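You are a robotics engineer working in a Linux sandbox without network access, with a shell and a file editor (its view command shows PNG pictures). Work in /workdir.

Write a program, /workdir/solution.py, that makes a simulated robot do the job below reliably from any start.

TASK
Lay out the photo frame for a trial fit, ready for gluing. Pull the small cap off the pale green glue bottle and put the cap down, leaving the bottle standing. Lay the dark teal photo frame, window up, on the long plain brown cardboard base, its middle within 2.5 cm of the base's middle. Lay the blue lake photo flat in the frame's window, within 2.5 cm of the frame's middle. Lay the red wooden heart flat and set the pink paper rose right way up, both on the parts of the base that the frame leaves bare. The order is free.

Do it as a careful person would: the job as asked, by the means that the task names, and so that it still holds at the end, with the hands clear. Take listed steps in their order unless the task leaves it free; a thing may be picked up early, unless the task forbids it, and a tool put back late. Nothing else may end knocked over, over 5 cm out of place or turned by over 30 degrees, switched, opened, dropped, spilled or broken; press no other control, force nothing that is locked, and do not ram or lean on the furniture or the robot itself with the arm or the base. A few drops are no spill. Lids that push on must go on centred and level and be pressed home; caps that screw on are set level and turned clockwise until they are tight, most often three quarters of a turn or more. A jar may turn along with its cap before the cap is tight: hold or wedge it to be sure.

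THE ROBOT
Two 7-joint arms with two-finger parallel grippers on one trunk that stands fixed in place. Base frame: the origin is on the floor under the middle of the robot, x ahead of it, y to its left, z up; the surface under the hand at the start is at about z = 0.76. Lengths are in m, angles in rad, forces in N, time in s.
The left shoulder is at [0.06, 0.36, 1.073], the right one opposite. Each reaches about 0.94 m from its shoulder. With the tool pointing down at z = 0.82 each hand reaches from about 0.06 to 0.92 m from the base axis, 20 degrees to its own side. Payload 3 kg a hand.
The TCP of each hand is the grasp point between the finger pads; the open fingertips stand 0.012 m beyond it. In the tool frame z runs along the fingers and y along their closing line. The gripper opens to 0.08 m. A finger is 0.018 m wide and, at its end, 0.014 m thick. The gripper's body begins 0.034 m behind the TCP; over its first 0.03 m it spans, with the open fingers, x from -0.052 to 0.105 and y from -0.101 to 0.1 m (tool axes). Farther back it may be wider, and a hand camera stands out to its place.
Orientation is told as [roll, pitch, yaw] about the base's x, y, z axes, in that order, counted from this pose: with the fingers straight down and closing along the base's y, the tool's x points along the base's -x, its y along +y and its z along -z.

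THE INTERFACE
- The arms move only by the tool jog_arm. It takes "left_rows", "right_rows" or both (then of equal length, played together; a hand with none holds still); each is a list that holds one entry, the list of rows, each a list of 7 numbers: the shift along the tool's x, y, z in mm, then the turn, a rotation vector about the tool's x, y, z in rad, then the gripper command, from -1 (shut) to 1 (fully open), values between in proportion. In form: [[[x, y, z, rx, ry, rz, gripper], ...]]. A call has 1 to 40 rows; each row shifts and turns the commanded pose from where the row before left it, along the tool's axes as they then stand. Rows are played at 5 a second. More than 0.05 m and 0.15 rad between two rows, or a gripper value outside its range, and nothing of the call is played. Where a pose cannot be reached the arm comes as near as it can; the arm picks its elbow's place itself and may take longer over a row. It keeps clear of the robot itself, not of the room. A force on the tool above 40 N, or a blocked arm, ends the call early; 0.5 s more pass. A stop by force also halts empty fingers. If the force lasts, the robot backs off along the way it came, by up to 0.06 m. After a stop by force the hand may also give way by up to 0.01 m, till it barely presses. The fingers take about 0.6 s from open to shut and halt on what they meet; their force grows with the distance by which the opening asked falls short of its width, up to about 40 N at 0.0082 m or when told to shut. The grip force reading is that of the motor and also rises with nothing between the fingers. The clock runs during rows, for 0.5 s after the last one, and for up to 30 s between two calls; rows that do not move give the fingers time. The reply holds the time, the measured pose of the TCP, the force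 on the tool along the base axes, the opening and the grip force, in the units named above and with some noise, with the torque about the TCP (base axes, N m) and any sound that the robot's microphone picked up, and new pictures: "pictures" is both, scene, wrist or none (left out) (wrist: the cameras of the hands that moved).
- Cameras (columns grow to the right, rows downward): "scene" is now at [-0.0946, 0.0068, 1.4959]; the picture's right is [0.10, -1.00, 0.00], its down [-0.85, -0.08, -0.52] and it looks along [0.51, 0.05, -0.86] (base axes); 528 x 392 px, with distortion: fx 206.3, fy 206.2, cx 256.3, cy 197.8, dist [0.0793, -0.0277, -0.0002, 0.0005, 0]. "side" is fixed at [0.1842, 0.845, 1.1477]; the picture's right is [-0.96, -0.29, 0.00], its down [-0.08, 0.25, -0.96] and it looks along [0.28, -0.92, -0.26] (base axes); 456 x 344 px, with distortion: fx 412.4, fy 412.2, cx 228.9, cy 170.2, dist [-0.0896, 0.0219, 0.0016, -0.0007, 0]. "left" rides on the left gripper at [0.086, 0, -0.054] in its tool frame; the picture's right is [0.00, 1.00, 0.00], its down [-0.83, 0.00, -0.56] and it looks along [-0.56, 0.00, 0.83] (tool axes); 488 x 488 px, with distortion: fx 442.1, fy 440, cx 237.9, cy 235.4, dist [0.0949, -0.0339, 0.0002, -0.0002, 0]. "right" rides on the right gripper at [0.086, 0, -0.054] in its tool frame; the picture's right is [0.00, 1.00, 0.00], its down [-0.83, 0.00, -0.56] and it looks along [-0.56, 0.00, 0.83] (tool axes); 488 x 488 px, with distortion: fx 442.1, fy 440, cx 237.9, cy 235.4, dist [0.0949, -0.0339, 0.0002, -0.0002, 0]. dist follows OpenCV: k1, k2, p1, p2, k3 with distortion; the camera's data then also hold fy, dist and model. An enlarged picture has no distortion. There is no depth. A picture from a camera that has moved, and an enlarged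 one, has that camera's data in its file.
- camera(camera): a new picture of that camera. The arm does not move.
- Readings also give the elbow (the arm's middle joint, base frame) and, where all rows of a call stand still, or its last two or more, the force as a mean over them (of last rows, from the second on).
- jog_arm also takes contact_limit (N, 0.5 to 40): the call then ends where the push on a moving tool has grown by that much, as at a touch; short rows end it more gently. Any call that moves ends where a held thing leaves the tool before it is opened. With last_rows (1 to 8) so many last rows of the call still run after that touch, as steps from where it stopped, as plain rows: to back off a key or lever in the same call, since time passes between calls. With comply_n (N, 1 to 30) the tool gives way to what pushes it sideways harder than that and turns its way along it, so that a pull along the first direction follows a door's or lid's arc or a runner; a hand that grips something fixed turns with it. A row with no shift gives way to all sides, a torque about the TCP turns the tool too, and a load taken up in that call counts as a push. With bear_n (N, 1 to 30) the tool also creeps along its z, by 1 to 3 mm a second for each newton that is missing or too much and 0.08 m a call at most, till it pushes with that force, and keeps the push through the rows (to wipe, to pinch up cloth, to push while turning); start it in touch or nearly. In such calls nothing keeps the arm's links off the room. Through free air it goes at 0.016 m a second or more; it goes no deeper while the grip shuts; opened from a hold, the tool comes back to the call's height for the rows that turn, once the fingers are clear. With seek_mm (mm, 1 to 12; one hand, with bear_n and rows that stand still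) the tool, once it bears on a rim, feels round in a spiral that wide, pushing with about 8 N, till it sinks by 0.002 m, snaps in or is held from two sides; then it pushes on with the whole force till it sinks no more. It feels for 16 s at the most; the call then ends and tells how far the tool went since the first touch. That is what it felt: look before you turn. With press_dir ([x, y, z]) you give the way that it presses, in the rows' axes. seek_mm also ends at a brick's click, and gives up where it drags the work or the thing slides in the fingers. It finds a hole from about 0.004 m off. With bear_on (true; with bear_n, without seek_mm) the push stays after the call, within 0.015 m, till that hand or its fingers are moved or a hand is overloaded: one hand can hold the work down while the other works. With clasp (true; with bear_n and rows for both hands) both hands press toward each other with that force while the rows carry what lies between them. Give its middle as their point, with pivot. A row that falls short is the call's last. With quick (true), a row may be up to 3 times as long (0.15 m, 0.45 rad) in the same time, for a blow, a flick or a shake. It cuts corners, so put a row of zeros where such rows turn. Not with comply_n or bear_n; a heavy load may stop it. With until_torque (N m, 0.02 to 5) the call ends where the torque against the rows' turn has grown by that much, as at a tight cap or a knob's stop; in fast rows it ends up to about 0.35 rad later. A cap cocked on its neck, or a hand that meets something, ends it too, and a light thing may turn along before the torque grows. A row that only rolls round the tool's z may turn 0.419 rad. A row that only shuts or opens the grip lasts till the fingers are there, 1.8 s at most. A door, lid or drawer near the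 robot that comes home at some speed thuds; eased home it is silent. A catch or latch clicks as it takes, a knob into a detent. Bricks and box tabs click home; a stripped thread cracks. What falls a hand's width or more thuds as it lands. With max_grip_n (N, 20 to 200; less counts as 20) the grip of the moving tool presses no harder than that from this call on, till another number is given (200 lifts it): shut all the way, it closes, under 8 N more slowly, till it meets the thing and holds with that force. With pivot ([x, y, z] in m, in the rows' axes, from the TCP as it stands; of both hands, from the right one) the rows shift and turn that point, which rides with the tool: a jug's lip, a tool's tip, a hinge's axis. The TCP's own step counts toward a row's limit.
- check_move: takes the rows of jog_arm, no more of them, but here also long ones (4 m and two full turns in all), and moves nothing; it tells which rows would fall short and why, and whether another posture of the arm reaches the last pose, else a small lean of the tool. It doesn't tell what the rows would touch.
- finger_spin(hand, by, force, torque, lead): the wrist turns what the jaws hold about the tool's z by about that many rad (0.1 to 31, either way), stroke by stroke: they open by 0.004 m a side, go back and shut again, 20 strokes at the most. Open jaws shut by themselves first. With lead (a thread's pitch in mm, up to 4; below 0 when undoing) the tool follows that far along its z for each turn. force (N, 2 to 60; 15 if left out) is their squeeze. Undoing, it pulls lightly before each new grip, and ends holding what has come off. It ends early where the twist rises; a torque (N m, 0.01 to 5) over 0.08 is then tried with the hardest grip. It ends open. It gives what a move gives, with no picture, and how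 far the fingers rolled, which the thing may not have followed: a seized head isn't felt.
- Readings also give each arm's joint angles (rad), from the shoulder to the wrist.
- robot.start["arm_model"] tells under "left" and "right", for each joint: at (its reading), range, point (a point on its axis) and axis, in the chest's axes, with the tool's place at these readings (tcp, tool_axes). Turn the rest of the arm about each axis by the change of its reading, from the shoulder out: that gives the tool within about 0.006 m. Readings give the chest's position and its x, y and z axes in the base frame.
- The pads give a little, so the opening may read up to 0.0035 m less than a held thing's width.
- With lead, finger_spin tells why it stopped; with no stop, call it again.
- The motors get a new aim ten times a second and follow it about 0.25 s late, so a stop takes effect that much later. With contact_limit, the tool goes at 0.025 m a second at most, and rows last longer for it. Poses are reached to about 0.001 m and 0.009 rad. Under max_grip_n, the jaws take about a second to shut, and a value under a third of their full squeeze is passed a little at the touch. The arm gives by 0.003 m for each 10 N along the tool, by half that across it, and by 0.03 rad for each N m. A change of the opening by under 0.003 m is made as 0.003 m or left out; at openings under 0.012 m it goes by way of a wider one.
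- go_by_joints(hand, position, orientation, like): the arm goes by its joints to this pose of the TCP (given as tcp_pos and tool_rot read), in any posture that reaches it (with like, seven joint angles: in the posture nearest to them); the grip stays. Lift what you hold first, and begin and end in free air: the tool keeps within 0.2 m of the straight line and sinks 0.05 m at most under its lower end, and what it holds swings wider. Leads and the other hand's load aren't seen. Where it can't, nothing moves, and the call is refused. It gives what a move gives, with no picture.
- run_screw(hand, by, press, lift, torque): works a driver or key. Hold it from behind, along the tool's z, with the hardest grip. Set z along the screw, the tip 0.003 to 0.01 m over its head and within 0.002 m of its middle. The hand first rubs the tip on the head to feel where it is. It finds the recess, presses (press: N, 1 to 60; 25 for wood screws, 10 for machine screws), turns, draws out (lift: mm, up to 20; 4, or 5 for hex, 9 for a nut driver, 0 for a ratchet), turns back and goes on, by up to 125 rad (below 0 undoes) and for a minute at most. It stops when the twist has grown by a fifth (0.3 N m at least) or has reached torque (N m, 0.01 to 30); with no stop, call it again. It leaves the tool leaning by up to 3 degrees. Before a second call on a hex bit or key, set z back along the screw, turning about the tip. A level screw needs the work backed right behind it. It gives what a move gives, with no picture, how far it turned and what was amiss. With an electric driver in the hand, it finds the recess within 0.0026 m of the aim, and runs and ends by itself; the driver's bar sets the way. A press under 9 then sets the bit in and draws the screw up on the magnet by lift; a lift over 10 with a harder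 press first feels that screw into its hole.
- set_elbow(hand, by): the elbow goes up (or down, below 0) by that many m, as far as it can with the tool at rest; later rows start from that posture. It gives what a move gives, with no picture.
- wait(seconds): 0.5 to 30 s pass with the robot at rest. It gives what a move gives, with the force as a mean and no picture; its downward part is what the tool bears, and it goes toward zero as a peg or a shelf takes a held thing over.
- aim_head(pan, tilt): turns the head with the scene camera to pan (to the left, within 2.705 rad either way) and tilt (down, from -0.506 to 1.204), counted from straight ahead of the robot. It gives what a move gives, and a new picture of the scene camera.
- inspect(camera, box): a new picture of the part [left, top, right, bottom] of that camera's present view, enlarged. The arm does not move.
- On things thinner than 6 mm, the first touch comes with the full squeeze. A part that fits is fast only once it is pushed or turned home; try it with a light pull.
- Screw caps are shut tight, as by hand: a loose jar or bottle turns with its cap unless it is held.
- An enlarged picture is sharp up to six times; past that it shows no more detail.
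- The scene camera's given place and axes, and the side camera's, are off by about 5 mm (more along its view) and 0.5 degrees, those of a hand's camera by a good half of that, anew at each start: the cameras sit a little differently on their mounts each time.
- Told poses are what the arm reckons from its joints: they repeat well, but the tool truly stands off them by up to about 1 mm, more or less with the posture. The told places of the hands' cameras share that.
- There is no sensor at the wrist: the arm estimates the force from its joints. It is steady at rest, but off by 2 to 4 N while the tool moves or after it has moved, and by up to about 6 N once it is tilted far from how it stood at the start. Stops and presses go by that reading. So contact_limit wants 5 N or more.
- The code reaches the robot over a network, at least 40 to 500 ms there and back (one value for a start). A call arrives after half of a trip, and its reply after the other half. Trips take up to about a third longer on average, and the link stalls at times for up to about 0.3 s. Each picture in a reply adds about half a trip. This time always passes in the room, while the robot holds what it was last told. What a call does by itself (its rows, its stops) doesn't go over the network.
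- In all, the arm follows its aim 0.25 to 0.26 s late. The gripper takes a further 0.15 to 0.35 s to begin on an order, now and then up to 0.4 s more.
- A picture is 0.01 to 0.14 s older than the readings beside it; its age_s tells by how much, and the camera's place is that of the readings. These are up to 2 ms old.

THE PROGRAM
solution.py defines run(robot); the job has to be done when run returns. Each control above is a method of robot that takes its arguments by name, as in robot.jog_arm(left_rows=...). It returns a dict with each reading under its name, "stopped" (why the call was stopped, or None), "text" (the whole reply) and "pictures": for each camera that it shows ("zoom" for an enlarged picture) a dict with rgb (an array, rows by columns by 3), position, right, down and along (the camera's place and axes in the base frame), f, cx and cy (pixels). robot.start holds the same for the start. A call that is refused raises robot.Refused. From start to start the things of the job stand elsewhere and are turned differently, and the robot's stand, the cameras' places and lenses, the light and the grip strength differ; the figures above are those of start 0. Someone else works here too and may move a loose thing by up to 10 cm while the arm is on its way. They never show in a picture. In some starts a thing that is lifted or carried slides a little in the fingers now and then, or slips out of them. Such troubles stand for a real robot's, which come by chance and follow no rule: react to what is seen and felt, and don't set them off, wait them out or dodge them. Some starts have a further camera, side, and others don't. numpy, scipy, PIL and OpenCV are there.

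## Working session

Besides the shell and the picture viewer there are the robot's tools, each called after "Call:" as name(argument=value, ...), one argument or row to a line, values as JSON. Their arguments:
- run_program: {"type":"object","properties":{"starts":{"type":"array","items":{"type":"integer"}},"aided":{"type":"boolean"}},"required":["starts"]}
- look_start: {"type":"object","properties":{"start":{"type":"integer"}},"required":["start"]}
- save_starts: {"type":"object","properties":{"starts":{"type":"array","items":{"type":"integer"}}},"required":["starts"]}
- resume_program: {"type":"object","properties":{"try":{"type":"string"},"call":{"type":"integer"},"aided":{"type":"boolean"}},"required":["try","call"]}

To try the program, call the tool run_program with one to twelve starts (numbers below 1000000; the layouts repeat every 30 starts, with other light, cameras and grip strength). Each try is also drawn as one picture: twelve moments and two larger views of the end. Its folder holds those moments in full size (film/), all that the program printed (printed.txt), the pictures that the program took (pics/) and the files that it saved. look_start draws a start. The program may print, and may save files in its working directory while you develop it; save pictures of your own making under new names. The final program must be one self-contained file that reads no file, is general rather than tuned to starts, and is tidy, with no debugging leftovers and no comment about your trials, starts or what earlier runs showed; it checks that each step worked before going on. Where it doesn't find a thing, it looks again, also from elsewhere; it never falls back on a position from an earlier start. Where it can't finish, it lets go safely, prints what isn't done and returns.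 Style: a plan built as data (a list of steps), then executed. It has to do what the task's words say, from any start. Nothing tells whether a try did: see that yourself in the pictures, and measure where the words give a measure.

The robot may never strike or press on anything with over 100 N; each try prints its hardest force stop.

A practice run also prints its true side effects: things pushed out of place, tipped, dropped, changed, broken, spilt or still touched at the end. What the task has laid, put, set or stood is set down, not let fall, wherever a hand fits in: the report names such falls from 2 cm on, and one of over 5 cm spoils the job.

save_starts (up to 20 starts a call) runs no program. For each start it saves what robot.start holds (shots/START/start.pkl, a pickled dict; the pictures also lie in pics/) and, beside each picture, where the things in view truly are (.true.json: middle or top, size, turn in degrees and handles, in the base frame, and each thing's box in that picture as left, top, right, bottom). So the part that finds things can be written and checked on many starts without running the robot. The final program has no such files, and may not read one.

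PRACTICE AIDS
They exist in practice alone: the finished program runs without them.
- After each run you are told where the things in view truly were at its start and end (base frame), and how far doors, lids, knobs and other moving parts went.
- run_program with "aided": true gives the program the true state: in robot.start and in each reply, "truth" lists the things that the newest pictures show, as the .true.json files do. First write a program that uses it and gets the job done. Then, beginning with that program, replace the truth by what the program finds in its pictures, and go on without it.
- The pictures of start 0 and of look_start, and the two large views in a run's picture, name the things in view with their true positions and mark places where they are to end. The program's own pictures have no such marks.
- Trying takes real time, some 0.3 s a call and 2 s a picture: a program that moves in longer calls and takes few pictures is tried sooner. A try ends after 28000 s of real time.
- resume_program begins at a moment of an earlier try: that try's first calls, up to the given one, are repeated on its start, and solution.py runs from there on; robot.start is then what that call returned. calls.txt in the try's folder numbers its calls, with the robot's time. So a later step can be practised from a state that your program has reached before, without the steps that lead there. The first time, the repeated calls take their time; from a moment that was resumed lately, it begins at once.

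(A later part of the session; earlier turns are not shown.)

Call:
run_program(
  starts=[101,102,103,104,105,106,107,108,109,110,111,112],
)

```text
start 101: the program ran to its end; ended at 337 s after 266 calls; force stops 0; side effects: none; picture: runs/037_start101/film.png
truly, at the start (base frame, m): glue bottle middle [0.828, -0.009, 0.824], turned 152.0 degrees; photo frame middle [0.412, 0.051, 0.765], turned -90.0 degrees; cardboard base top [0.58, -0.21, 0.77], turned -4.0 degrees; lake photo middle [0.7, -0.06, 0.761], its own corners [[0.648, -0.034, 0.76], [0.656, -0.098, 0.76], [0.752, -0.086, 0.76], [0.744, -0.023, 0.76]], 100% lying open; wooden heart middle [0.799, -0.239, 0.762], turned 125.0 degrees; cardboard base middle [0.579, -0.212, 0.765], turned 0.0 degrees; rolled paper rose middle [0.483, -0.359, 0.766], turned -59.0 degrees; glue bottle cap middle [0.828, -0.009, 0.88], turned 152.0 degrees; cardboard dress cut-out middle [0.755, 0.235, 0.762], turned -85.0 degrees; cardboard strut middle [0.8, 0.31, 0.762], turned -102.0 degrees; masking tape roll middle [0.88, -0.25, 0.769], turned -90.0 degrees; poppies photo middle [0.675, 0.46, 0.762], its own corners [[0.632, 0.499, 0.76], [0.622, 0.436, 0.76], [0.718, 0.421, 0.76], [0.728, 0.484, 0.76]], 100% lying open
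truly, at the end (base frame, m): glue bottle middle [0.824, -0.01, 0.824], turned 151.0 degrees; photo frame middle [0.582, -0.214, 0.775], turned -95.0 degrees; cardboard base top [0.582, -0.21, 0.77], turned -3.0 degrees; lake photo middle [0.584, -0.215, 0.775], its own corners [[0.538, -0.181, 0.774], [0.534, -0.244, 0.774], [0.631, -0.25, 0.774], [0.635, -0.186, 0.774]], 100% lying open; wooden heart middle [0.588, -0.123, 0.772], turned 126.0 degrees; cardboard base middle [0.581, -0.212, 0.765], turned 1.0 degrees; rolled paper rose middle [0.587, -0.294, 0.776], turned -54.0 degrees; glue bottle cap middle [0.451, 0.271, 0.771], turned 116.0 degrees
truly, parts that move: printer power key slides from 0 (shut) to 2 (open) mm: -0 at the start, -0 to -0 on the way, -0 at the end; printer print key slides from 0 (shut) to 2 (open) mm: -0 at the start, -0 to -0 on the way, -0 at the end; printer lid turns from 0 (shut) to 105 (open) degrees: -0 at the start, -0 to -0 on the way, -0 at the end
Trying to lay the heart on the base: the heart is not in the fingers (opening 0.0000 m).
Trying to set the rose right way up on the base: the rose is not in the fingers (opening 0.0000 m).
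All done.

start 102: the program ran to its end; ended at 308 s after 245 calls; force stops 0; side effects: none; picture: runs/037_start102/film.png
truly, at the start (base frame, m): glue bottle middle [0.841, 0.007, 0.824], turned -130.0 degrees; photo frame middle [0.593, -0.071, 0.765], turned -90.0 degrees; cardboard base top [0.63, -0.26, 0.77], turned -4.0 degrees; lake photo middle [0.75, -0.11, 0.761], its own corners [[0.698, -0.084, 0.76], [0.706, -0.148, 0.76], [0.802, -0.136, 0.76], [0.794, -0.072, 0.76]], 100% lying open; wooden heart middle [0.769, -0.423, 0.762], turned 118.0 degrees; cardboard base middle [0.629, -0.262, 0.765], turned 0.0 degrees; poppies photo middle [0.725, 0.41, 0.762], its own corners [[0.682, 0.449, 0.76], [0.672, 0.386, 0.76], [0.768, 0.371, 0.76], [0.778, 0.434, 0.76]], 100% lying open
truly, at the end (base frame, m): glue bottle middle [0.84, 0.008, 0.824], turned -130.0 degrees; photo frame middle [0.633, -0.26, 0.775], turned -95.0 degrees; cardboard base top [0.63, -0.26, 0.77], turned -4.0 degrees; lake photo middle [0.636, -0.261, 0.776], its own corners [[0.59, -0.225, 0.774], [0.585, -0.289, 0.774], [0.682, -0.296, 0.774], [0.687, -0.233, 0.774]], 100% lying open; wooden heart middle [0.624, -0.341, 0.772], turned 126.0 degrees; cardboard base middle [0.629, -0.262, 0.765], turned 0.0 degrees; rolled paper rose middle [0.638, -0.175, 0.776], turned 128.0 degrees; glue bottle cap middle [0.451, 0.271, 0.771], turned -165.0 degrees
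truly, parts that move: printer power key slides from 0 (shut) to 2 (open) mm: -0 at the start, -0 to -0 on the way, -0 at the end; printer print key slides from 0 (shut) to 2 (open) mm: -0 at the start, -0 to -0 on the way, -0 at the end
All done.

start 103: the program ran to its end; ended at 252 s after 157 calls; force stops 0; side effects: none; picture: runs/037_start103/film.png
truly, at the start (base frame, m): glue bottle middle [0.581, 0.216, 0.824], turned 5.0 degrees; photo frame middle [0.397, 0.036, 0.765], turned -90.0 degrees; cardboard base top [0.549, -0.201, 0.77], turned 67.0 degrees; lake photo middle [0.65, -0.01, 0.761], its own corners [[0.598, 0.016, 0.76], [0.606, -0.048, 0.76], [0.702, -0.036, 0.76], [0.694, 0.028, 0.76]], 100% lying open; wooden heart middle [0.747, -0.222, 0.762], turned -51.0 degrees; cardboard base middle [0.551, -0.202, 0.765], turned 71.0 degrees; rolled paper rose middle [0.462, -0.346, 0.766], turned 151.0 degrees; glue bottle cap middle [0.581, 0.216, 0.88], turned 5.0 degrees; cardboard dress cut-out middle [0.705, 0.285, 0.762], turned -85.0 degrees; cardboard strut middle [0.75, 0.36, 0.762], turned -102.0 degrees; poppies photo middle [0.625, 0.51, 0.762], its own corners [[0.582, 0.549, 0.76], [0.572, 0.486, 0.76], [0.668, 0.471, 0.76], [0.678, 0.534, 0.76]], 100% lying open; marked backing board middle [0.76, 0.485, 0.762], turned -4.0 degrees
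truly, at the end (base frame, m): glue bottle middle [0.578, 0.214, 0.824], turned 5.0 degrees; photo frame middle [0.549, -0.203, 0.775], turned 156.0 degrees; cardboard base top [0.549, -0.201, 0.77], turned 67.0 degrees; lake photo middle [0.548, -0.206, 0.775], its own corners [[0.597, -0.175, 0.774], [0.538, -0.148, 0.774], [0.498, -0.237, 0.774], [0.557, -0.263, 0.774]], 100% lying open; wooden heart middle [0.624, -0.235, 0.772], turned -111.0 degrees; cardboard base middle [0.551, -0.202, 0.765], turned 71.0 degrees; rolled paper rose middle [0.469, -0.168, 0.776], turned 150.0 degrees; glue bottle cap middle [0.449, 0.265, 0.771], turned -25.0 degrees; poppies photo middle [0.625, 0.51, 0.762], its own corners [[0.582, 0.549, 0.76], [0.572, 0.486, 0.76], [0.668, 0.471, 0.76], [0.678, 0.534, 0.76]], 100% lying open
truly, parts that move: printer power key slides from 0 (shut) to 2 (open) mm: -0 at the start, -0 to -0 on the way, -0 at the end
All done.

start 104: the program ran to its end; ended at 310 s after 206 calls; force stops 0; side effects: none; picture: runs/037_start104/film.png
truly, at the start (base frame, m): glue bottle middle [0.644, 0.012, 0.824], turned -133.0 degrees; photo frame middle [0.482, -0.029, 0.765], turned -90.0 degrees; cardboard base top [0.594, -0.177, 0.77], turned 80.0 degrees; lake photo middle [0.7, -0.06, 0.761], its own corners [[0.648, -0.034, 0.76], [0.656, -0.098, 0.76], [0.752, -0.086, 0.76], [0.744, -0.022, 0.76]], 100% lying open; wooden heart middle [0.69, -0.288, 0.762], turned -85.0 degrees; cardboard base middle [0.596, -0.178, 0.765], turned 84.0 degrees; rolled paper rose middle [0.443, -0.321, 0.766], turned 75.0 degrees; glue bottle cap middle [0.644, 0.012, 0.88], turned -133.0 degrees; cardboard dress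 cut-out middle [0.755, 0.235, 0.762], turned -85.0 degrees; green paper sheet middle [0.75, -0.568, 0.762], its own corners [[0.641, -0.423, 0.761], [0.649, -0.718, 0.77], [0.859, -0.711, 0.774], [0.851, -0.417, 0.761]], 100% lying open; masking tape roll middle [0.88, -0.25, 0.769], turned -90.0 degrees
truly, at the end (base frame, m): glue bottle middle [0.645, 0.012, 0.824], turned -133.0 degrees; photo frame middle [0.591, -0.179, 0.775], turned 168.0 degrees; cardboard base top [0.594, -0.177, 0.77], turned 80.0 degrees; lake photo middle [0.591, -0.181, 0.776], its own corners [[0.631, -0.14, 0.774], [0.568, -0.128, 0.774], [0.55, -0.223, 0.774], [0.613, -0.235, 0.774]], 100% lying open; wooden heart middle [0.68, -0.191, 0.772], turned -139.0 degrees; cardboard base middle [0.596, -0.178, 0.765], turned 84.0 degrees; rolled paper rose middle [0.51, -0.16, 0.776], turned 136.0 degrees; glue bottle cap middle [0.449, 0.267, 0.771], turned -162.0 degrees
All done.

start 105: the program ran to its end; ended at 402 s after 239 calls; force stops 0; side effects: none; picture: runs/037_start105/film.png
truly, at the start (base frame, m): glue bottle middle [0.886, 0.096, 0.824], turned 71.0 degrees; photo frame middle [0.526, 0.093, 0.765], turned -90.0 degrees; cardboard base top [0.68, -0.21, 0.77], turned -4.0 degrees; lake photo middle [0.8, -0.06, 0.761], its own corners [[0.748, -0.034, 0.76], [0.756, -0.098, 0.76], [0.852, -0.086, 0.76], [0.844, -0.023, 0.76]], 100% lying open; wooden heart middle [0.851, -0.245, 0.762], turned 12.0 degrees; cardboard base middle [0.679, -0.212, 0.765], turned 0.0 degrees; rolled paper rose middle [0.54, -0.276, 0.766], turned -3.0 degrees; glue bottle cap middle [0.886, 0.096, 0.88], turned 71.0 degrees
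truly, at the end (base frame, m): glue bottle middle [0.888, 0.096, 0.824], turned 70.0 degrees; photo frame middle [0.679, -0.21, 0.775], turned -96.0 degrees; cardboard base top [0.68, -0.21, 0.77], turned -4.0 degrees; lake photo middle [0.682, -0.211, 0.776], its own corners [[0.637, -0.174, 0.774], [0.631, -0.238, 0.774], [0.727, -0.247, 0.774], [0.733, -0.183, 0.774]], 100% lying open; wooden heart middle [0.686, -0.126, 0.772], turned -43.0 degrees; cardboard base middle [0.679, -0.212, 0.765], turned 0.0 degrees; rolled paper rose middle [0.673, -0.298, 0.776], turned -4.0 degrees
truly, parts that move: printer power key slides from 0 (shut) to 2 (open) mm: -0 at the start, -0 to -0 on the way, -0 at the end
All done.

start 106: the program ran to its end; ended at 288 s after 193 calls; force stops 0; side effects: none; picture: runs/037_start106/film.png
truly, at the start (base frame, m): glue bottle middle [0.752, 0.312, 0.824], turned 27.0 degrees; photo frame middle [0.445, -0.035, 0.765], turned -90.0 degrees; cardboard base top [0.63, -0.21, 0.77], turned -4.0 degrees; lake photo middle [0.75, -0.06, 0.761], its own corners [[0.698, -0.034, 0.76], [0.706, -0.098, 0.76], [0.802, -0.086, 0.76], [0.794, -0.023, 0.76]], 100% lying open; wooden heart middle [0.79, -0.375, 0.762], turned -24.0 degrees; cardboard base middle [0.629, -0.212, 0.765], turned 0.0 degrees; rolled paper rose middle [0.517, -0.373, 0.766], turned 136.0 degrees; masking tape roll middle [0.93, -0.25, 0.769], turned -90.0 degrees; green paper sheet middle [0.8, -0.568, 0.762], its own corners [[0.691, -0.423, 0.761], [0.699, -0.718, 0.77], [0.909, -0.712, 0.774], [0.901, -0.417, 0.761]], 100% lying open
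truly, at the end (base frame, m): glue bottle middle [0.752, 0.313, 0.824], turned 27.0 degrees; photo frame middle [0.632, -0.212, 0.775], turned -97.0 degrees; cardboard base top [0.63, -0.21, 0.77], turned -4.0 degrees; lake photo middle [0.634, -0.212, 0.776], its own corners [[0.588, -0.176, 0.774], [0.582, -0.24, 0.774], [0.679, -0.249, 0.774], [0.685, -0.185, 0.774]], 100% lying open; wooden heart middle [0.636, -0.123, 0.772], turned 26.0 degrees; cardboard base middle [0.629, -0.212, 0.765], turned 0.0 degrees; rolled paper rose middle [0.621, -0.298, 0.776], turned 135.0 degrees; glue bottle cap middle [0.45, 0.265, 0.771], turned -27.0 degrees
truly, parts that move: printer power key slides from 0 (shut) to 2 (open) mm: -0 at the start, -0 to -0 on the way, -0 at the end
All done.

start 107: the program ran to its end; ended at 327 s after 249 calls; force stops 0; side effects: none; picture: runs/037_start107/film.png
truly, at the start (base frame, m): glue bottle middle [0.915, 0.103, 0.824], turned 27.0 degrees; photo frame middle [0.598, 0.041, 0.765], turned -90.0 degrees; cardboard base top [0.681, -0.199, 0.77], turned 101.0 degrees; lake photo middle [0.75, -0.06, 0.761], its own corners [[0.698, -0.034, 0.76], [0.706, -0.098, 0.76], [0.802, -0.086, 0.76], [0.794, -0.023, 0.76]], 100% lying open; wooden heart middle [0.804, -0.368, 0.762], turned 80.0 degrees; cardboard base middle [0.683, -0.199, 0.765], turned 105.0 degrees; rolled paper rose middle [0.477, -0.321, 0.766], turned -156.0 degrees; cardboard dress cut-out middle [0.805, 0.235, 0.762], turned -85.0 degrees; glue bottle cap middle [0.915, 0.103, 0.88], turned 27.0 degrees
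truly, at the end (base frame, m): glue bottle middle [0.917, 0.104, 0.824], turned 27.0 degrees; photo frame middle [0.682, -0.199, 0.775], turned -172.0 degrees; cardboard base top [0.681, -0.199, 0.77], turned 101.0 degrees; lake photo middle [0.683, -0.202, 0.776], its own corners [[0.707, -0.149, 0.774], [0.644, -0.159, 0.774], [0.659, -0.255, 0.774], [0.722, -0.245, 0.774]], 100% lying open; wooden heart middle [0.768, -0.182, 0.772], turned 132.0 degrees; cardboard base middle [0.683, -0.199, 0.765], turned 105.0 degrees; rolled paper rose middle [0.598, -0.214, 0.776], turned 144.0 degrees; glue bottle cap middle [0.45, 0.268, 0.771], turned -18.0 degrees
truly, parts that move: printer power key slides from 0 (shut) to 2 (open) mm: -0 at the start, -0 to -0 on the way, -0 at the end; printer print key slides from 0 (shut) to 2 (open) mm: -0 at the start, -0 to -0 on the way, -0 at the end
All done.

start 108: the program ran to its end; ended at 326 s after 234 calls; force stops 0; side effects: none; picture: runs/037_start108/film.png
truly, at the start (base frame, m): glue bottle middle [0.751, -0.002, 0.824], turned 105.0 degrees; photo frame middle [0.526, -0.134, 0.765], turned -90.0 degrees; cardboard base top [0.68, -0.26, 0.77], turned -4.0 degrees; lake photo middle [0.8, -0.11, 0.761], its own corners [[0.748, -0.084, 0.76], [0.756, -0.148, 0.76], [0.852, -0.136, 0.76], [0.844, -0.072, 0.76]], 100% lying open; wooden heart middle [0.868, -0.371, 0.762], turned -108.0 degrees; cardboard base middle [0.679, -0.262, 0.765], turned 0.0 degrees; rolled paper rose middle [0.533, -0.46, 0.766], turned -85.0 degrees; glue bottle cap middle [0.751, -0.002, 0.88], turned 105.0 degrees; cardboard dress cut-out middle [0.855, 0.185, 0.762], turned -85.0 degrees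; cardboard strut middle [0.9, 0.26, 0.762], turned -102.0 degrees; poppies photo middle [0.775, 0.41, 0.762], its own corners [[0.732, 0.449, 0.76], [0.722, 0.386, 0.76], [0.818, 0.371, 0.76], [0.828, 0.434, 0.76]], 100% lying open
truly, at the end (base frame, m): glue bottle middle [0.751, -0.001, 0.824], turned 105.0 degrees; photo frame middle [0.681, -0.261, 0.775], turned -96.0 degrees; cardboard base top [0.68, -0.26, 0.77], turned -4.0 degrees; lake photo middle [0.684, -0.261, 0.776], its own corners [[0.639, -0.224, 0.774], [0.632, -0.288, 0.774], [0.729, -0.298, 0.774], [0.736, -0.234, 0.774]], 100% lying open; wooden heart middle [0.687, -0.176, 0.772], turned -48.0 degrees; cardboard base middle [0.679, -0.262, 0.765], turned 0.0 degrees; rolled paper rose middle [0.675, -0.348, 0.776], turned -87.0 degrees
All done.

start 109: the program ran to its end; ended at 293 s after 223 calls; force stops 0; side effects: none; picture: runs/037_start109/film.png
truly, at the start (base frame, m): glue bottle middle [0.735, 0.021, 0.824], turned 153.0 degrees; photo frame middle [0.457, -0.134, 0.765], turned -90.0 degrees; cardboard base top [0.63, -0.21, 0.77], turned -4.0 degrees; lake photo middle [0.75, -0.06, 0.761], its own corners [[0.698, -0.034, 0.76], [0.706, -0.098, 0.76], [0.802, -0.086, 0.76], [0.794, -0.023, 0.76]], 100% lying open; wooden heart middle [0.738, -0.297, 0.762], turned 50.0 degrees; cardboard base middle [0.629, -0.212, 0.765], turned 0.0 degrees; rolled paper rose middle [0.476, -0.236, 0.766], turned -131.0 degrees; glue bottle cap middle [0.735, 0.021, 0.88], turned 153.0 degrees; masking tape roll middle [0.93, -0.25, 0.769], turned -90.0 degrees; cardboard dress cut-out middle [0.805, 0.235, 0.762], turned -85.0 degrees
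truly, at the end (base frame, m): glue bottle middle [0.736, 0.023, 0.824], turned 153.0 degrees; photo frame middle [0.631, -0.209, 0.775], turned -95.0 degrees; cardboard base top [0.631, -0.211, 0.77], turned -3.0 degrees; lake photo middle [0.634, -0.212, 0.776], its own corners [[0.589, -0.176, 0.774], [0.583, -0.239, 0.774], [0.68, -0.248, 0.774], [0.685, -0.184, 0.774]], 100% lying open; wooden heart middle [0.622, -0.299, 0.772], turned -9.0 degrees; cardboard base middle [0.631, -0.213, 0.765], turned 1.0 degrees; rolled paper rose middle [0.638, -0.124, 0.776], turned -127.0 degrees; glue bottle cap middle [0.453, 0.27, 0.771], turned 120.0 degrees
All done.

start 110: the program ran to its end; ended at 334 s after 240 calls; force stops 0; side effects: none; picture: runs/037_start110/film.png
truly, at the start (base frame, m): glue bottle middle [0.875, 0.112, 0.824], turned -31.0 degrees; photo frame middle [0.545, 0.135, 0.765], turned -90.0 degrees; cardboard base top [0.68, -0.16, 0.77], turned -4.0 degrees; lake photo middle [0.8, -0.01, 0.761], its own corners [[0.748, 0.016, 0.76], [0.756, -0.048, 0.76], [0.852, -0.036, 0.76], [0.844, 0.028, 0.76]], 100% lying open; wooden heart middle [0.815, -0.246, 0.762], turned 73.0 degrees; cardboard base middle [0.679, -0.162, 0.765], turned 0.0 degrees; rolled paper rose middle [0.498, -0.261, 0.766], turned -146.0 degrees; glue bottle cap middle [0.875, 0.112, 0.88], turned -31.0 degrees; cardboard dress cut-out middle [0.855, 0.285, 0.762], turned -85.0 degrees
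truly, at the end (base frame, m): glue bottle middle [0.875, 0.114, 0.824], turned -31.0 degrees; photo frame middle [0.683, -0.159, 0.775], turned -97.0 degrees; cardboard base top [0.682, -0.16, 0.77], turned -4.0 degrees; lake photo middle [0.686, -0.159, 0.776], its own corners [[0.641, -0.122, 0.774], [0.635, -0.186, 0.774], [0.731, -0.196, 0.774], [0.738, -0.132, 0.774]], 100% lying open; wooden heart middle [0.688, -0.076, 0.772], turned 139.0 degrees; cardboard base middle [0.681, -0.162, 0.765], turned -1.0 degrees; rolled paper rose middle [0.674, -0.243, 0.776], turned -146.0 degrees
truly, parts that move: printer power key slides from 0 (shut) to 2 (open) mm: -0 at the start, -0 to -0 on the way, -0 at the end; printer print key slides from 0 (shut) to 2 (open) mm: -0 at the start, -0 to -0 on the way, -0 at the end
All done.

start 111: the program ran to its end; ended at 302 s after 201 calls; force stops 0; side effects: none; picture: runs/037_start111/film.png
truly, at the start (base frame, m): glue bottle middle [0.78, 0.31, 0.824], turned -132.0 degrees; photo frame middle [0.621, 0.07, 0.765], turned -90.0 degrees; cardboard base top [0.698, -0.178, 0.77], turned 74.0 degrees; lake photo middle [0.8, -0.06, 0.761], its own corners [[0.748, -0.034, 0.76], [0.756, -0.098, 0.76], [0.852, -0.086, 0.76], [0.844, -0.023, 0.76]], 100% lying open; wooden heart middle [0.806, -0.292, 0.762], turned 67.0 degrees; cardboard base middle [0.7, -0.179, 0.765], turned 78.0 degrees; rolled paper rose middle [0.496, -0.281, 0.766], turned 40.0 degrees; glue bottle cap middle [0.78, 0.31, 0.88], turned -132.0 degrees; cardboard dress cut-out middle [0.855, 0.235, 0.762], turned -85.0 degrees; poppies photo middle [0.775, 0.46, 0.762], its own corners [[0.732, 0.499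, 0.76], [0.722, 0.436, 0.76], [0.818, 0.421, 0.76], [0.828, 0.484, 0.76]], 100% lying open; cardboard strut middle [0.9, 0.31, 0.762], turned -102.0 degrees; marked backing board middle [0.91, 0.435, 0.762], turned -4.0 degrees
truly, at the end (base frame, m): glue bottle middle [0.78, 0.31, 0.824], turned -132.0 degrees; photo frame middle [0.697, -0.178, 0.775], turned -18.0 degrees; cardboard base top [0.698, -0.178, 0.77], turned 74.0 degrees; lake photo middle [0.695, -0.185, 0.775], its own corners [[0.74, -0.148, 0.774], [0.679, -0.129, 0.774], [0.651, -0.222, 0.774], [0.712, -0.241, 0.774]], 100% lying open; wooden heart middle [0.782, -0.201, 0.772], turned 120.0 degrees; cardboard base middle [0.7, -0.179, 0.765], turned 78.0 degrees; rolled paper rose middle [0.614, -0.153, 0.776], turned 42.0 degrees
All done.

start 112: the program ran to its end; ended at 517 s after 326 calls; force stops 1, the hardest at 40 N; side effects: none; picture: runs/037_start112/film.png
truly, at the start (base frame, m): glue bottle middle [0.826, 0.146, 0.824], turned 121.0 degrees; photo frame middle [0.567, -0.024, 0.765], turned -90.0 degrees; cardboard base top [0.722, -0.263, 0.77], turned 34.0 degrees; lake photo middle [0.8, -0.06, 0.761], its own corners [[0.748, -0.034, 0.76], [0.756, -0.098, 0.76], [0.852, -0.086, 0.76], [0.844, -0.023, 0.76]], 100% lying open; wooden heart middle [0.897, -0.309, 0.762], turned 34.0 degrees; cardboard base middle [0.723, -0.265, 0.765], turned 38.0 degrees; rolled paper rose middle [0.605, -0.421, 0.766], turned -55.0 degrees; glue bottle cap middle [0.826, 0.146, 0.88], turned 121.0 degrees; cardboard dress cut-out middle [0.855, 0.235, 0.762], turned -85.0 degrees; poppies photo middle [0.775, 0.46, 0.762], its own corners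 [[0.732, 0.499, 0.76], [0.722, 0.436, 0.76], [0.818, 0.421, 0.76], [0.828, 0.484, 0.76]], 100% lying open; cardboard strut middle [0.9, 0.31, 0.762], turned -102.0 degrees; marked backing board middle [0.91, 0.435, 0.762], turned -4.0 degrees
truly, at the end (base frame, m): glue bottle middle [0.825, 0.149, 0.824], turned 125.0 degrees; photo frame middle [0.723, -0.261, 0.775], turned -58.0 degrees; cardboard base top [0.722, -0.263, 0.77], turned 34.0 degrees; lake photo middle [0.726, -0.26, 0.776], its own corners [[0.668, -0.259, 0.774], [0.703, -0.313, 0.774], [0.784, -0.261, 0.774], [0.75, -0.207, 0.774]], 100% lying open; wooden heart middle [0.928, -0.288, 0.762], turned 44.0 degrees; cardboard base middle [0.723, -0.265, 0.765], turned 38.0 degrees; rolled paper rose middle [0.662, -0.21, 0.776], turned -64.0 degrees
Trying to lay the frame on the base: the frame is not in the fingers (opening 0.0000 m).
Trying to lay the heart on the base: the fingers caught on something at the heart.
Trying to lay the heart on the base: the heart is not in the fingers (opening 0.0000 m).
Trying to lay the heart on the base: the right hand did not get there: stopped in row 4 (right hand): the held thing left the tool; the commanded pose is now the measured one.
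Trying to lay the heart on the base: the fingers caught on something at the heart.
Trying to lay the heart on the base: the fingers caught on something at the heart.
Trying to lay the heart on the base: the fingers caught on something at the heart.
Trying to set the rose right way up on the base: the right hand did not get there: stopped in row 20 (right hand): the held thing left the tool; the commanded pose is now the measured one.
Trying to lay the heart on the base: no clear way for the right arm.
Trying to lay the heart on the base: no clear way for the right arm.
Trying to lay the heart on the base: no clear way for the right arm.
Trying to lay the heart on the base: no clear way for the right arm.
Trying to lay the heart on the base: no clear way for the right arm.
Trying to lay the heart on the base: no clear way for the right arm.
Trying to stand the bottle back in its place: the bottle has shifted in the fingers.
Trying to lay the heart on the base: no clear way for the right arm.
Trying to lay the heart on the base: no clear way for the right arm.
Trying to lay the heart on the base: no clear way for the right arm.
Trying to lay the heart on the base: no clear way for the right arm.
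Trying to lay the heart on the base: no clear way for the right arm.
Trying to lay the heart on the base: no clear way for the right arm.
Trying to lay the heart on the base: no clear way for the right arm.
Trying to lay the heart on the base: no clear way for the right arm.
Trying to lay the heart on the base: no clear way for the right arm.
Trying to lay the heart on the base: no clear way for the right arm.
Trying to lay the heart on the base: no clear way for the right arm.
Trying to lay the heart on the base: no clear way for the right arm.
Not done: lay the heart on the base.
```

```bash
cd /workdir; awk '/STEP lay the heart/{f=1} /STEP set the rose/{if(f)exit} f' runs/037_start112/log.txt | grep -v -E "see .* (frame|base|photo)" | sed 's/; the commanded pose.*//; s/(right hand): //; s/jog r //' | cut -c1-170
```

```text
STEP lay the heart on the base 142
  143 t=220.9 n=1 p=[0.6807, -0.3061, 0.9696] F=[-0.6, 0.5, -0.4] op=0.08 
  144 t=228.3 n=20 p=[0.8782, -0.3114, 0.8563] F=[-1.6, -1.6, -0.6] op=0.08 
 see 145 heart 0.88 [ 0.8948 -0.3075  0.76  ] 123.0 
  146 t=230.1 n=4 p=[0.895, -0.3031, 0.8003] F=[0.7, 0.2, 0.4] op=0.0499 
  147 t=231.7 n=1 p=[0.8951, -0.3031, 0.7911] F=[0.0, 0.3, -0.7] op=0.0499 
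  148 t=236.4 n=24 p=[0.8954, -0.303, 0.7751] F=[0.6, 0.2, 0.6] op=0.0499 stopped in row 21 the force on the tool changed by as much as was asked
  149 t=237.1 n=1 p=[0.8955, -0.3031, 0.7751] F=[0.8, 0.0, 0.5] op=0.0499 
  150 t=239.4 n=4 p=[0.8955, -0.3033, 0.7792] F=[0.2, 0.5, -0.7] op=0.0 stopped in row 1 the held thing left the tool
PRINT Trying to lay the heart on the base: the fingers caught on something at the heart.
  151 t=240.7 n=4 p=[0.8956, -0.3034, 0.7792] F=[0.3, 0.4, -0.7] op=0.0 
  152 t=242.1 n=2 p=[0.8956, -0.3034, 0.7792] F=[0.1, 0.5, -0.9] op=0.0199 
  153 t=245.5 n=14 p=[0.884, -0.3014, 0.97] F=[-1.7, 0.0, -1.5] op=0.0199 
  154 t=249.0 n=4 p=[0.8713, -0.3012, 0.8548] F=[-2.9, 0.0, -0.1] op=0.08 
 see 155 heart 0.88 [ 0.8975 -0.3038  0.76  ] 120.0 
  156 t=250.9 n=5 p=[0.8983, -0.301, 0.7999] F=[-1.3, 0.8, 0.5] op=0.0499 
  157 t=251.7 n=1 p=[0.8975, -0.2993, 0.7926] F=[-0.9, -0.6, 0.6] op=0.0499 
  158 t=256.7 n=25 p=[0.8974, -0.2998, 0.775] F=[-1.1, 0.4, 2.2] op=0.0499 stopped in row 22 the force on the tool changed by as much as was asked
  159 t=257.4 n=1 p=[0.8974, -0.2998, 0.775] F=[-0.6, 0.4, 1.9] op=0.0499 
  160 t=260.4 n=4 p=[0.8981, -0.2996, 0.7787] F=[-2.5, -0.3, 6.3] op=0.0 
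PRINT Trying to lay the heart on the base: the heart is not in the fingers (opening 0.0000 m).
  161 t=261.8 n=4 p=[0.8981, -0.2996, 0.7787] F=[-1.9, 0.1, 5.2] op=0.0 
  162 t=263.8 n=2 p=[0.8979, -0.2995, 0.7789] F=[-0.9, 0.3, 0.0] op=0.0199 
  163 t=267.2 n=14 p=[0.8855, -0.2958, 0.9664] F=[-0.7, 1.0, 0.1] op=0.0199 
  164 t=270.5 n=4 p=[0.8744, -0.2972, 0.8549] F=[-0.3, -0.2, -0.8] op=0.0796 
 see 165 heart 0.89 [ 0.9012 -0.301   0.76  ] 117.0 
  166 t=272.6 n=5 p=[0.9014, -0.297, 0.8004] F=[-0.3, -1.5, 1.0] op=0.0496 
  167 t=273.3 n=1 p=[0.9022, -0.2979, 0.7921] F=[0.4, 0.8, 1.6] op=0.0496 
  168 t=278.4 n=25 p=[0.9024, -0.2972, 0.7751] F=[-0.1, 0.6, 2.0] op=0.0496 stopped in row 22 the force on the tool changed by as much as was asked
  169 t=279.1 n=1 p=[0.9025, -0.2974, 0.7751] F=[0.5, 0.4, 1.3] op=0.0496 
  170 t=281.5 n=4 p=[0.9024, -0.2974, 0.7751] F=[0.5, 0.6, 1.1] op=0.0271 
  171 t=283.1 n=12 p=[0.8894, -0.3, 0.8062] F=[1.6, 1.5, 0.5] op=0.0046 stopped in row 4 the held thing left the tool
PRINT Trying to lay the heart on the base: the right hand did not get there: stopped in row 4 the held thing left the tool
  172 t=284.4 n=4 p=[0.8894, -0.3003, 0.8065] F=[2.1, 1.4, 1.0] op=0.0 
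  173 t=285.8 n=2 p=[0.8894, -0.3003, 0.8065] F=[2.1, 1.3, 1.0] op=0.0199 
  174 t=289.0 n=13 p=[0.8778, -0.2953, 0.9692] F=[-1.4, -1.1, -1.8] op=0.0199 
  175 t=290.4 n=4 p=[0.8255, -0.3205, 1.0093] F=[0.8, 1.1, 0.2] op=0.0796 
  177 t=294.8 n=7 p=[0.8715, -0.2828, 0.8543] F=[-0.6, 0.2, -0.3] op=0.0796 
 see 178 heart 0.89 [ 0.8994 -0.299   0.76  ] 120.0 
  179 t=296.4 n=3 p=[0.8718, -0.283, 0.9694] F=[-0.6, 0.5, 0.6] op=0.0796 
  180 t=300.0 n=7 p=[0.8758, -0.2934, 0.8548] F=[-0.7, -0.5, 0.3] op=0.0796 
 see 181 heart 0.89 [ 0.8991 -0.2996  0.76  ] 120.0 
  182 t=301.7 n=4 p=[0.8991, -0.2962, 0.8009] F=[-1.4, -1.5, 1.4] op=0.0496 
  183 t=302.6 n=1 p=[0.8998, -0.2958, 0.7913] F=[-1.0, 0.1, 0.5] op=0.0496 
  184 t=307.4 n=24 p=[0.8998, -0.295, 0.7752] F=[-2.1, -0.2, 0.9] op=0.0496 stopped in row 21 the force on the tool changed by as much as was asked
  185 t=308.2 n=1 p=[0.8999, -0.2952, 0.7752] F=[-2.3, -0.5, 1.2] op=0.0496 
  186 t=310.2 n=4 p=[0.9006, -0.2954, 0.7787] F=[-3.0, 0.3, 4.6] op=0.0102 stopped in row 3 the force on the tool passed its limit at 40 N (the readings are from after th
PRINT Trying to lay the heart on the base: the fingers caught on something at the heart.
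  187 t=311.6 n=4 p=[0.9011, -0.295, 0.7787] F=[-1.8, -1.9, 6.9] op=0.0 
  188 t=313.4 n=2 p=[0.9008, -0.2948, 0.7787] F=[-2.6, -0.6, 0.3] op=0.0199 
  189 t=316.7 n=14 p=[0.8889, -0.2918, 0.9671] F=[0.1, 0.5, -1.3] op=0.0199 
  190 t=319.8 n=4 p=[0.8758, -0.2928, 0.8549] F=[0.6, 0.2, -0.1] op=0.0796 
 see 191 heart 0.89 [ 0.9079 -0.2937  0.76  ] 123.0 
  192 t=321.7 n=5 p=[0.9071, -0.2904, 0.8005] F=[-1.2, 0.9, 1.1] op=0.0496 
  193 t=322.5 n=1 p=[0.9081, -0.2901, 0.792] F=[-1.3, 0.5, 0.9] op=0.0496 
  194 t=327.4 n=25 p=[0.9085, -0.2897, 0.775] F=[-5.0, 0.9, 4.0] op=0.0496 stopped in row 22 the force on the tool changed by as much as was asked
  195 t=328.2 n=1 p=[0.9086, -0.2898, 0.775] F=[-0.8, 0.5, 0.9] op=0.0496 
  196 t=330.2 n=4 p=[0.9091, -0.2897, 0.7786] F=[-6.7, 0.0, 7.4] op=0.0015 stopped in row 2 the held thing left the tool
PRINT Trying to lay the heart on the base: the fingers caught on something at the heart.
  197 t=331.6 n=4 p=[0.909, -0.2897, 0.7785] F=[-2.0, -0.5, 1.3] op=0.0 
  198 t=333.0 n=2 p=[0.909, -0.2898, 0.7773] F=[-1.4, -0.5, 0.9] op=0.0199 
  199 t=336.6 n=15 p=[0.8972, -0.2873, 0.9716] F=[-0.3, -1.0, -1.7] op=0.0199 
  200 t=339.8 n=4 p=[0.8838, -0.2887, 0.854] F=[0.6, -0.1, 1.4] op=0.08 
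 see 201 heart 0.87 [ 0.9231 -0.2879  0.76  ] 135.0 
  202 t=341.7 n=5 p=[0.9225, -0.2838, 0.8012] F=[-0.7, 0.5, 0.3] op=0.0499 
  203 t=342.4 n=1 p=[0.9229, -0.284, 0.7914] F=[0.9, 1.3, 0.0] op=0.0499 
  204 t=347.0 n=24 p=[0.9227, -0.2848, 0.7751] F=[0.2, 0.1, 1.1] op=0.0499 stopped in row 20 the force on the tool changed by as much as was asked
  205 t=347.9 n=1 p=[0.9228, -0.2849, 0.7751] F=[0.8, 0.1, 0.8] op=0.0499 
  206 t=350.1 n=4 p=[0.9235, -0.2838, 0.7792] F=[0.8, 0.7, -0.6] op=0.0036 stopped in row 2 the held thing left the tool
PRINT Trying to lay the heart on the base: the fingers caught on something at the heart.
  207 t=351.5 n=4 p=[0.9235, -0.2839, 0.7791] F=[1.0, 0.5, -0.5] op=0.0 
  208 t=352.9 n=2 p=[0.9235, -0.2839, 0.7791] F=[0.8, 0.4, -0.6] op=0.0199 
  209 t=356.1 n=13 p=[0.9113, -0.2853, 0.9699] F=[0.2, 0.9, -0.5] op=0.0199 
```

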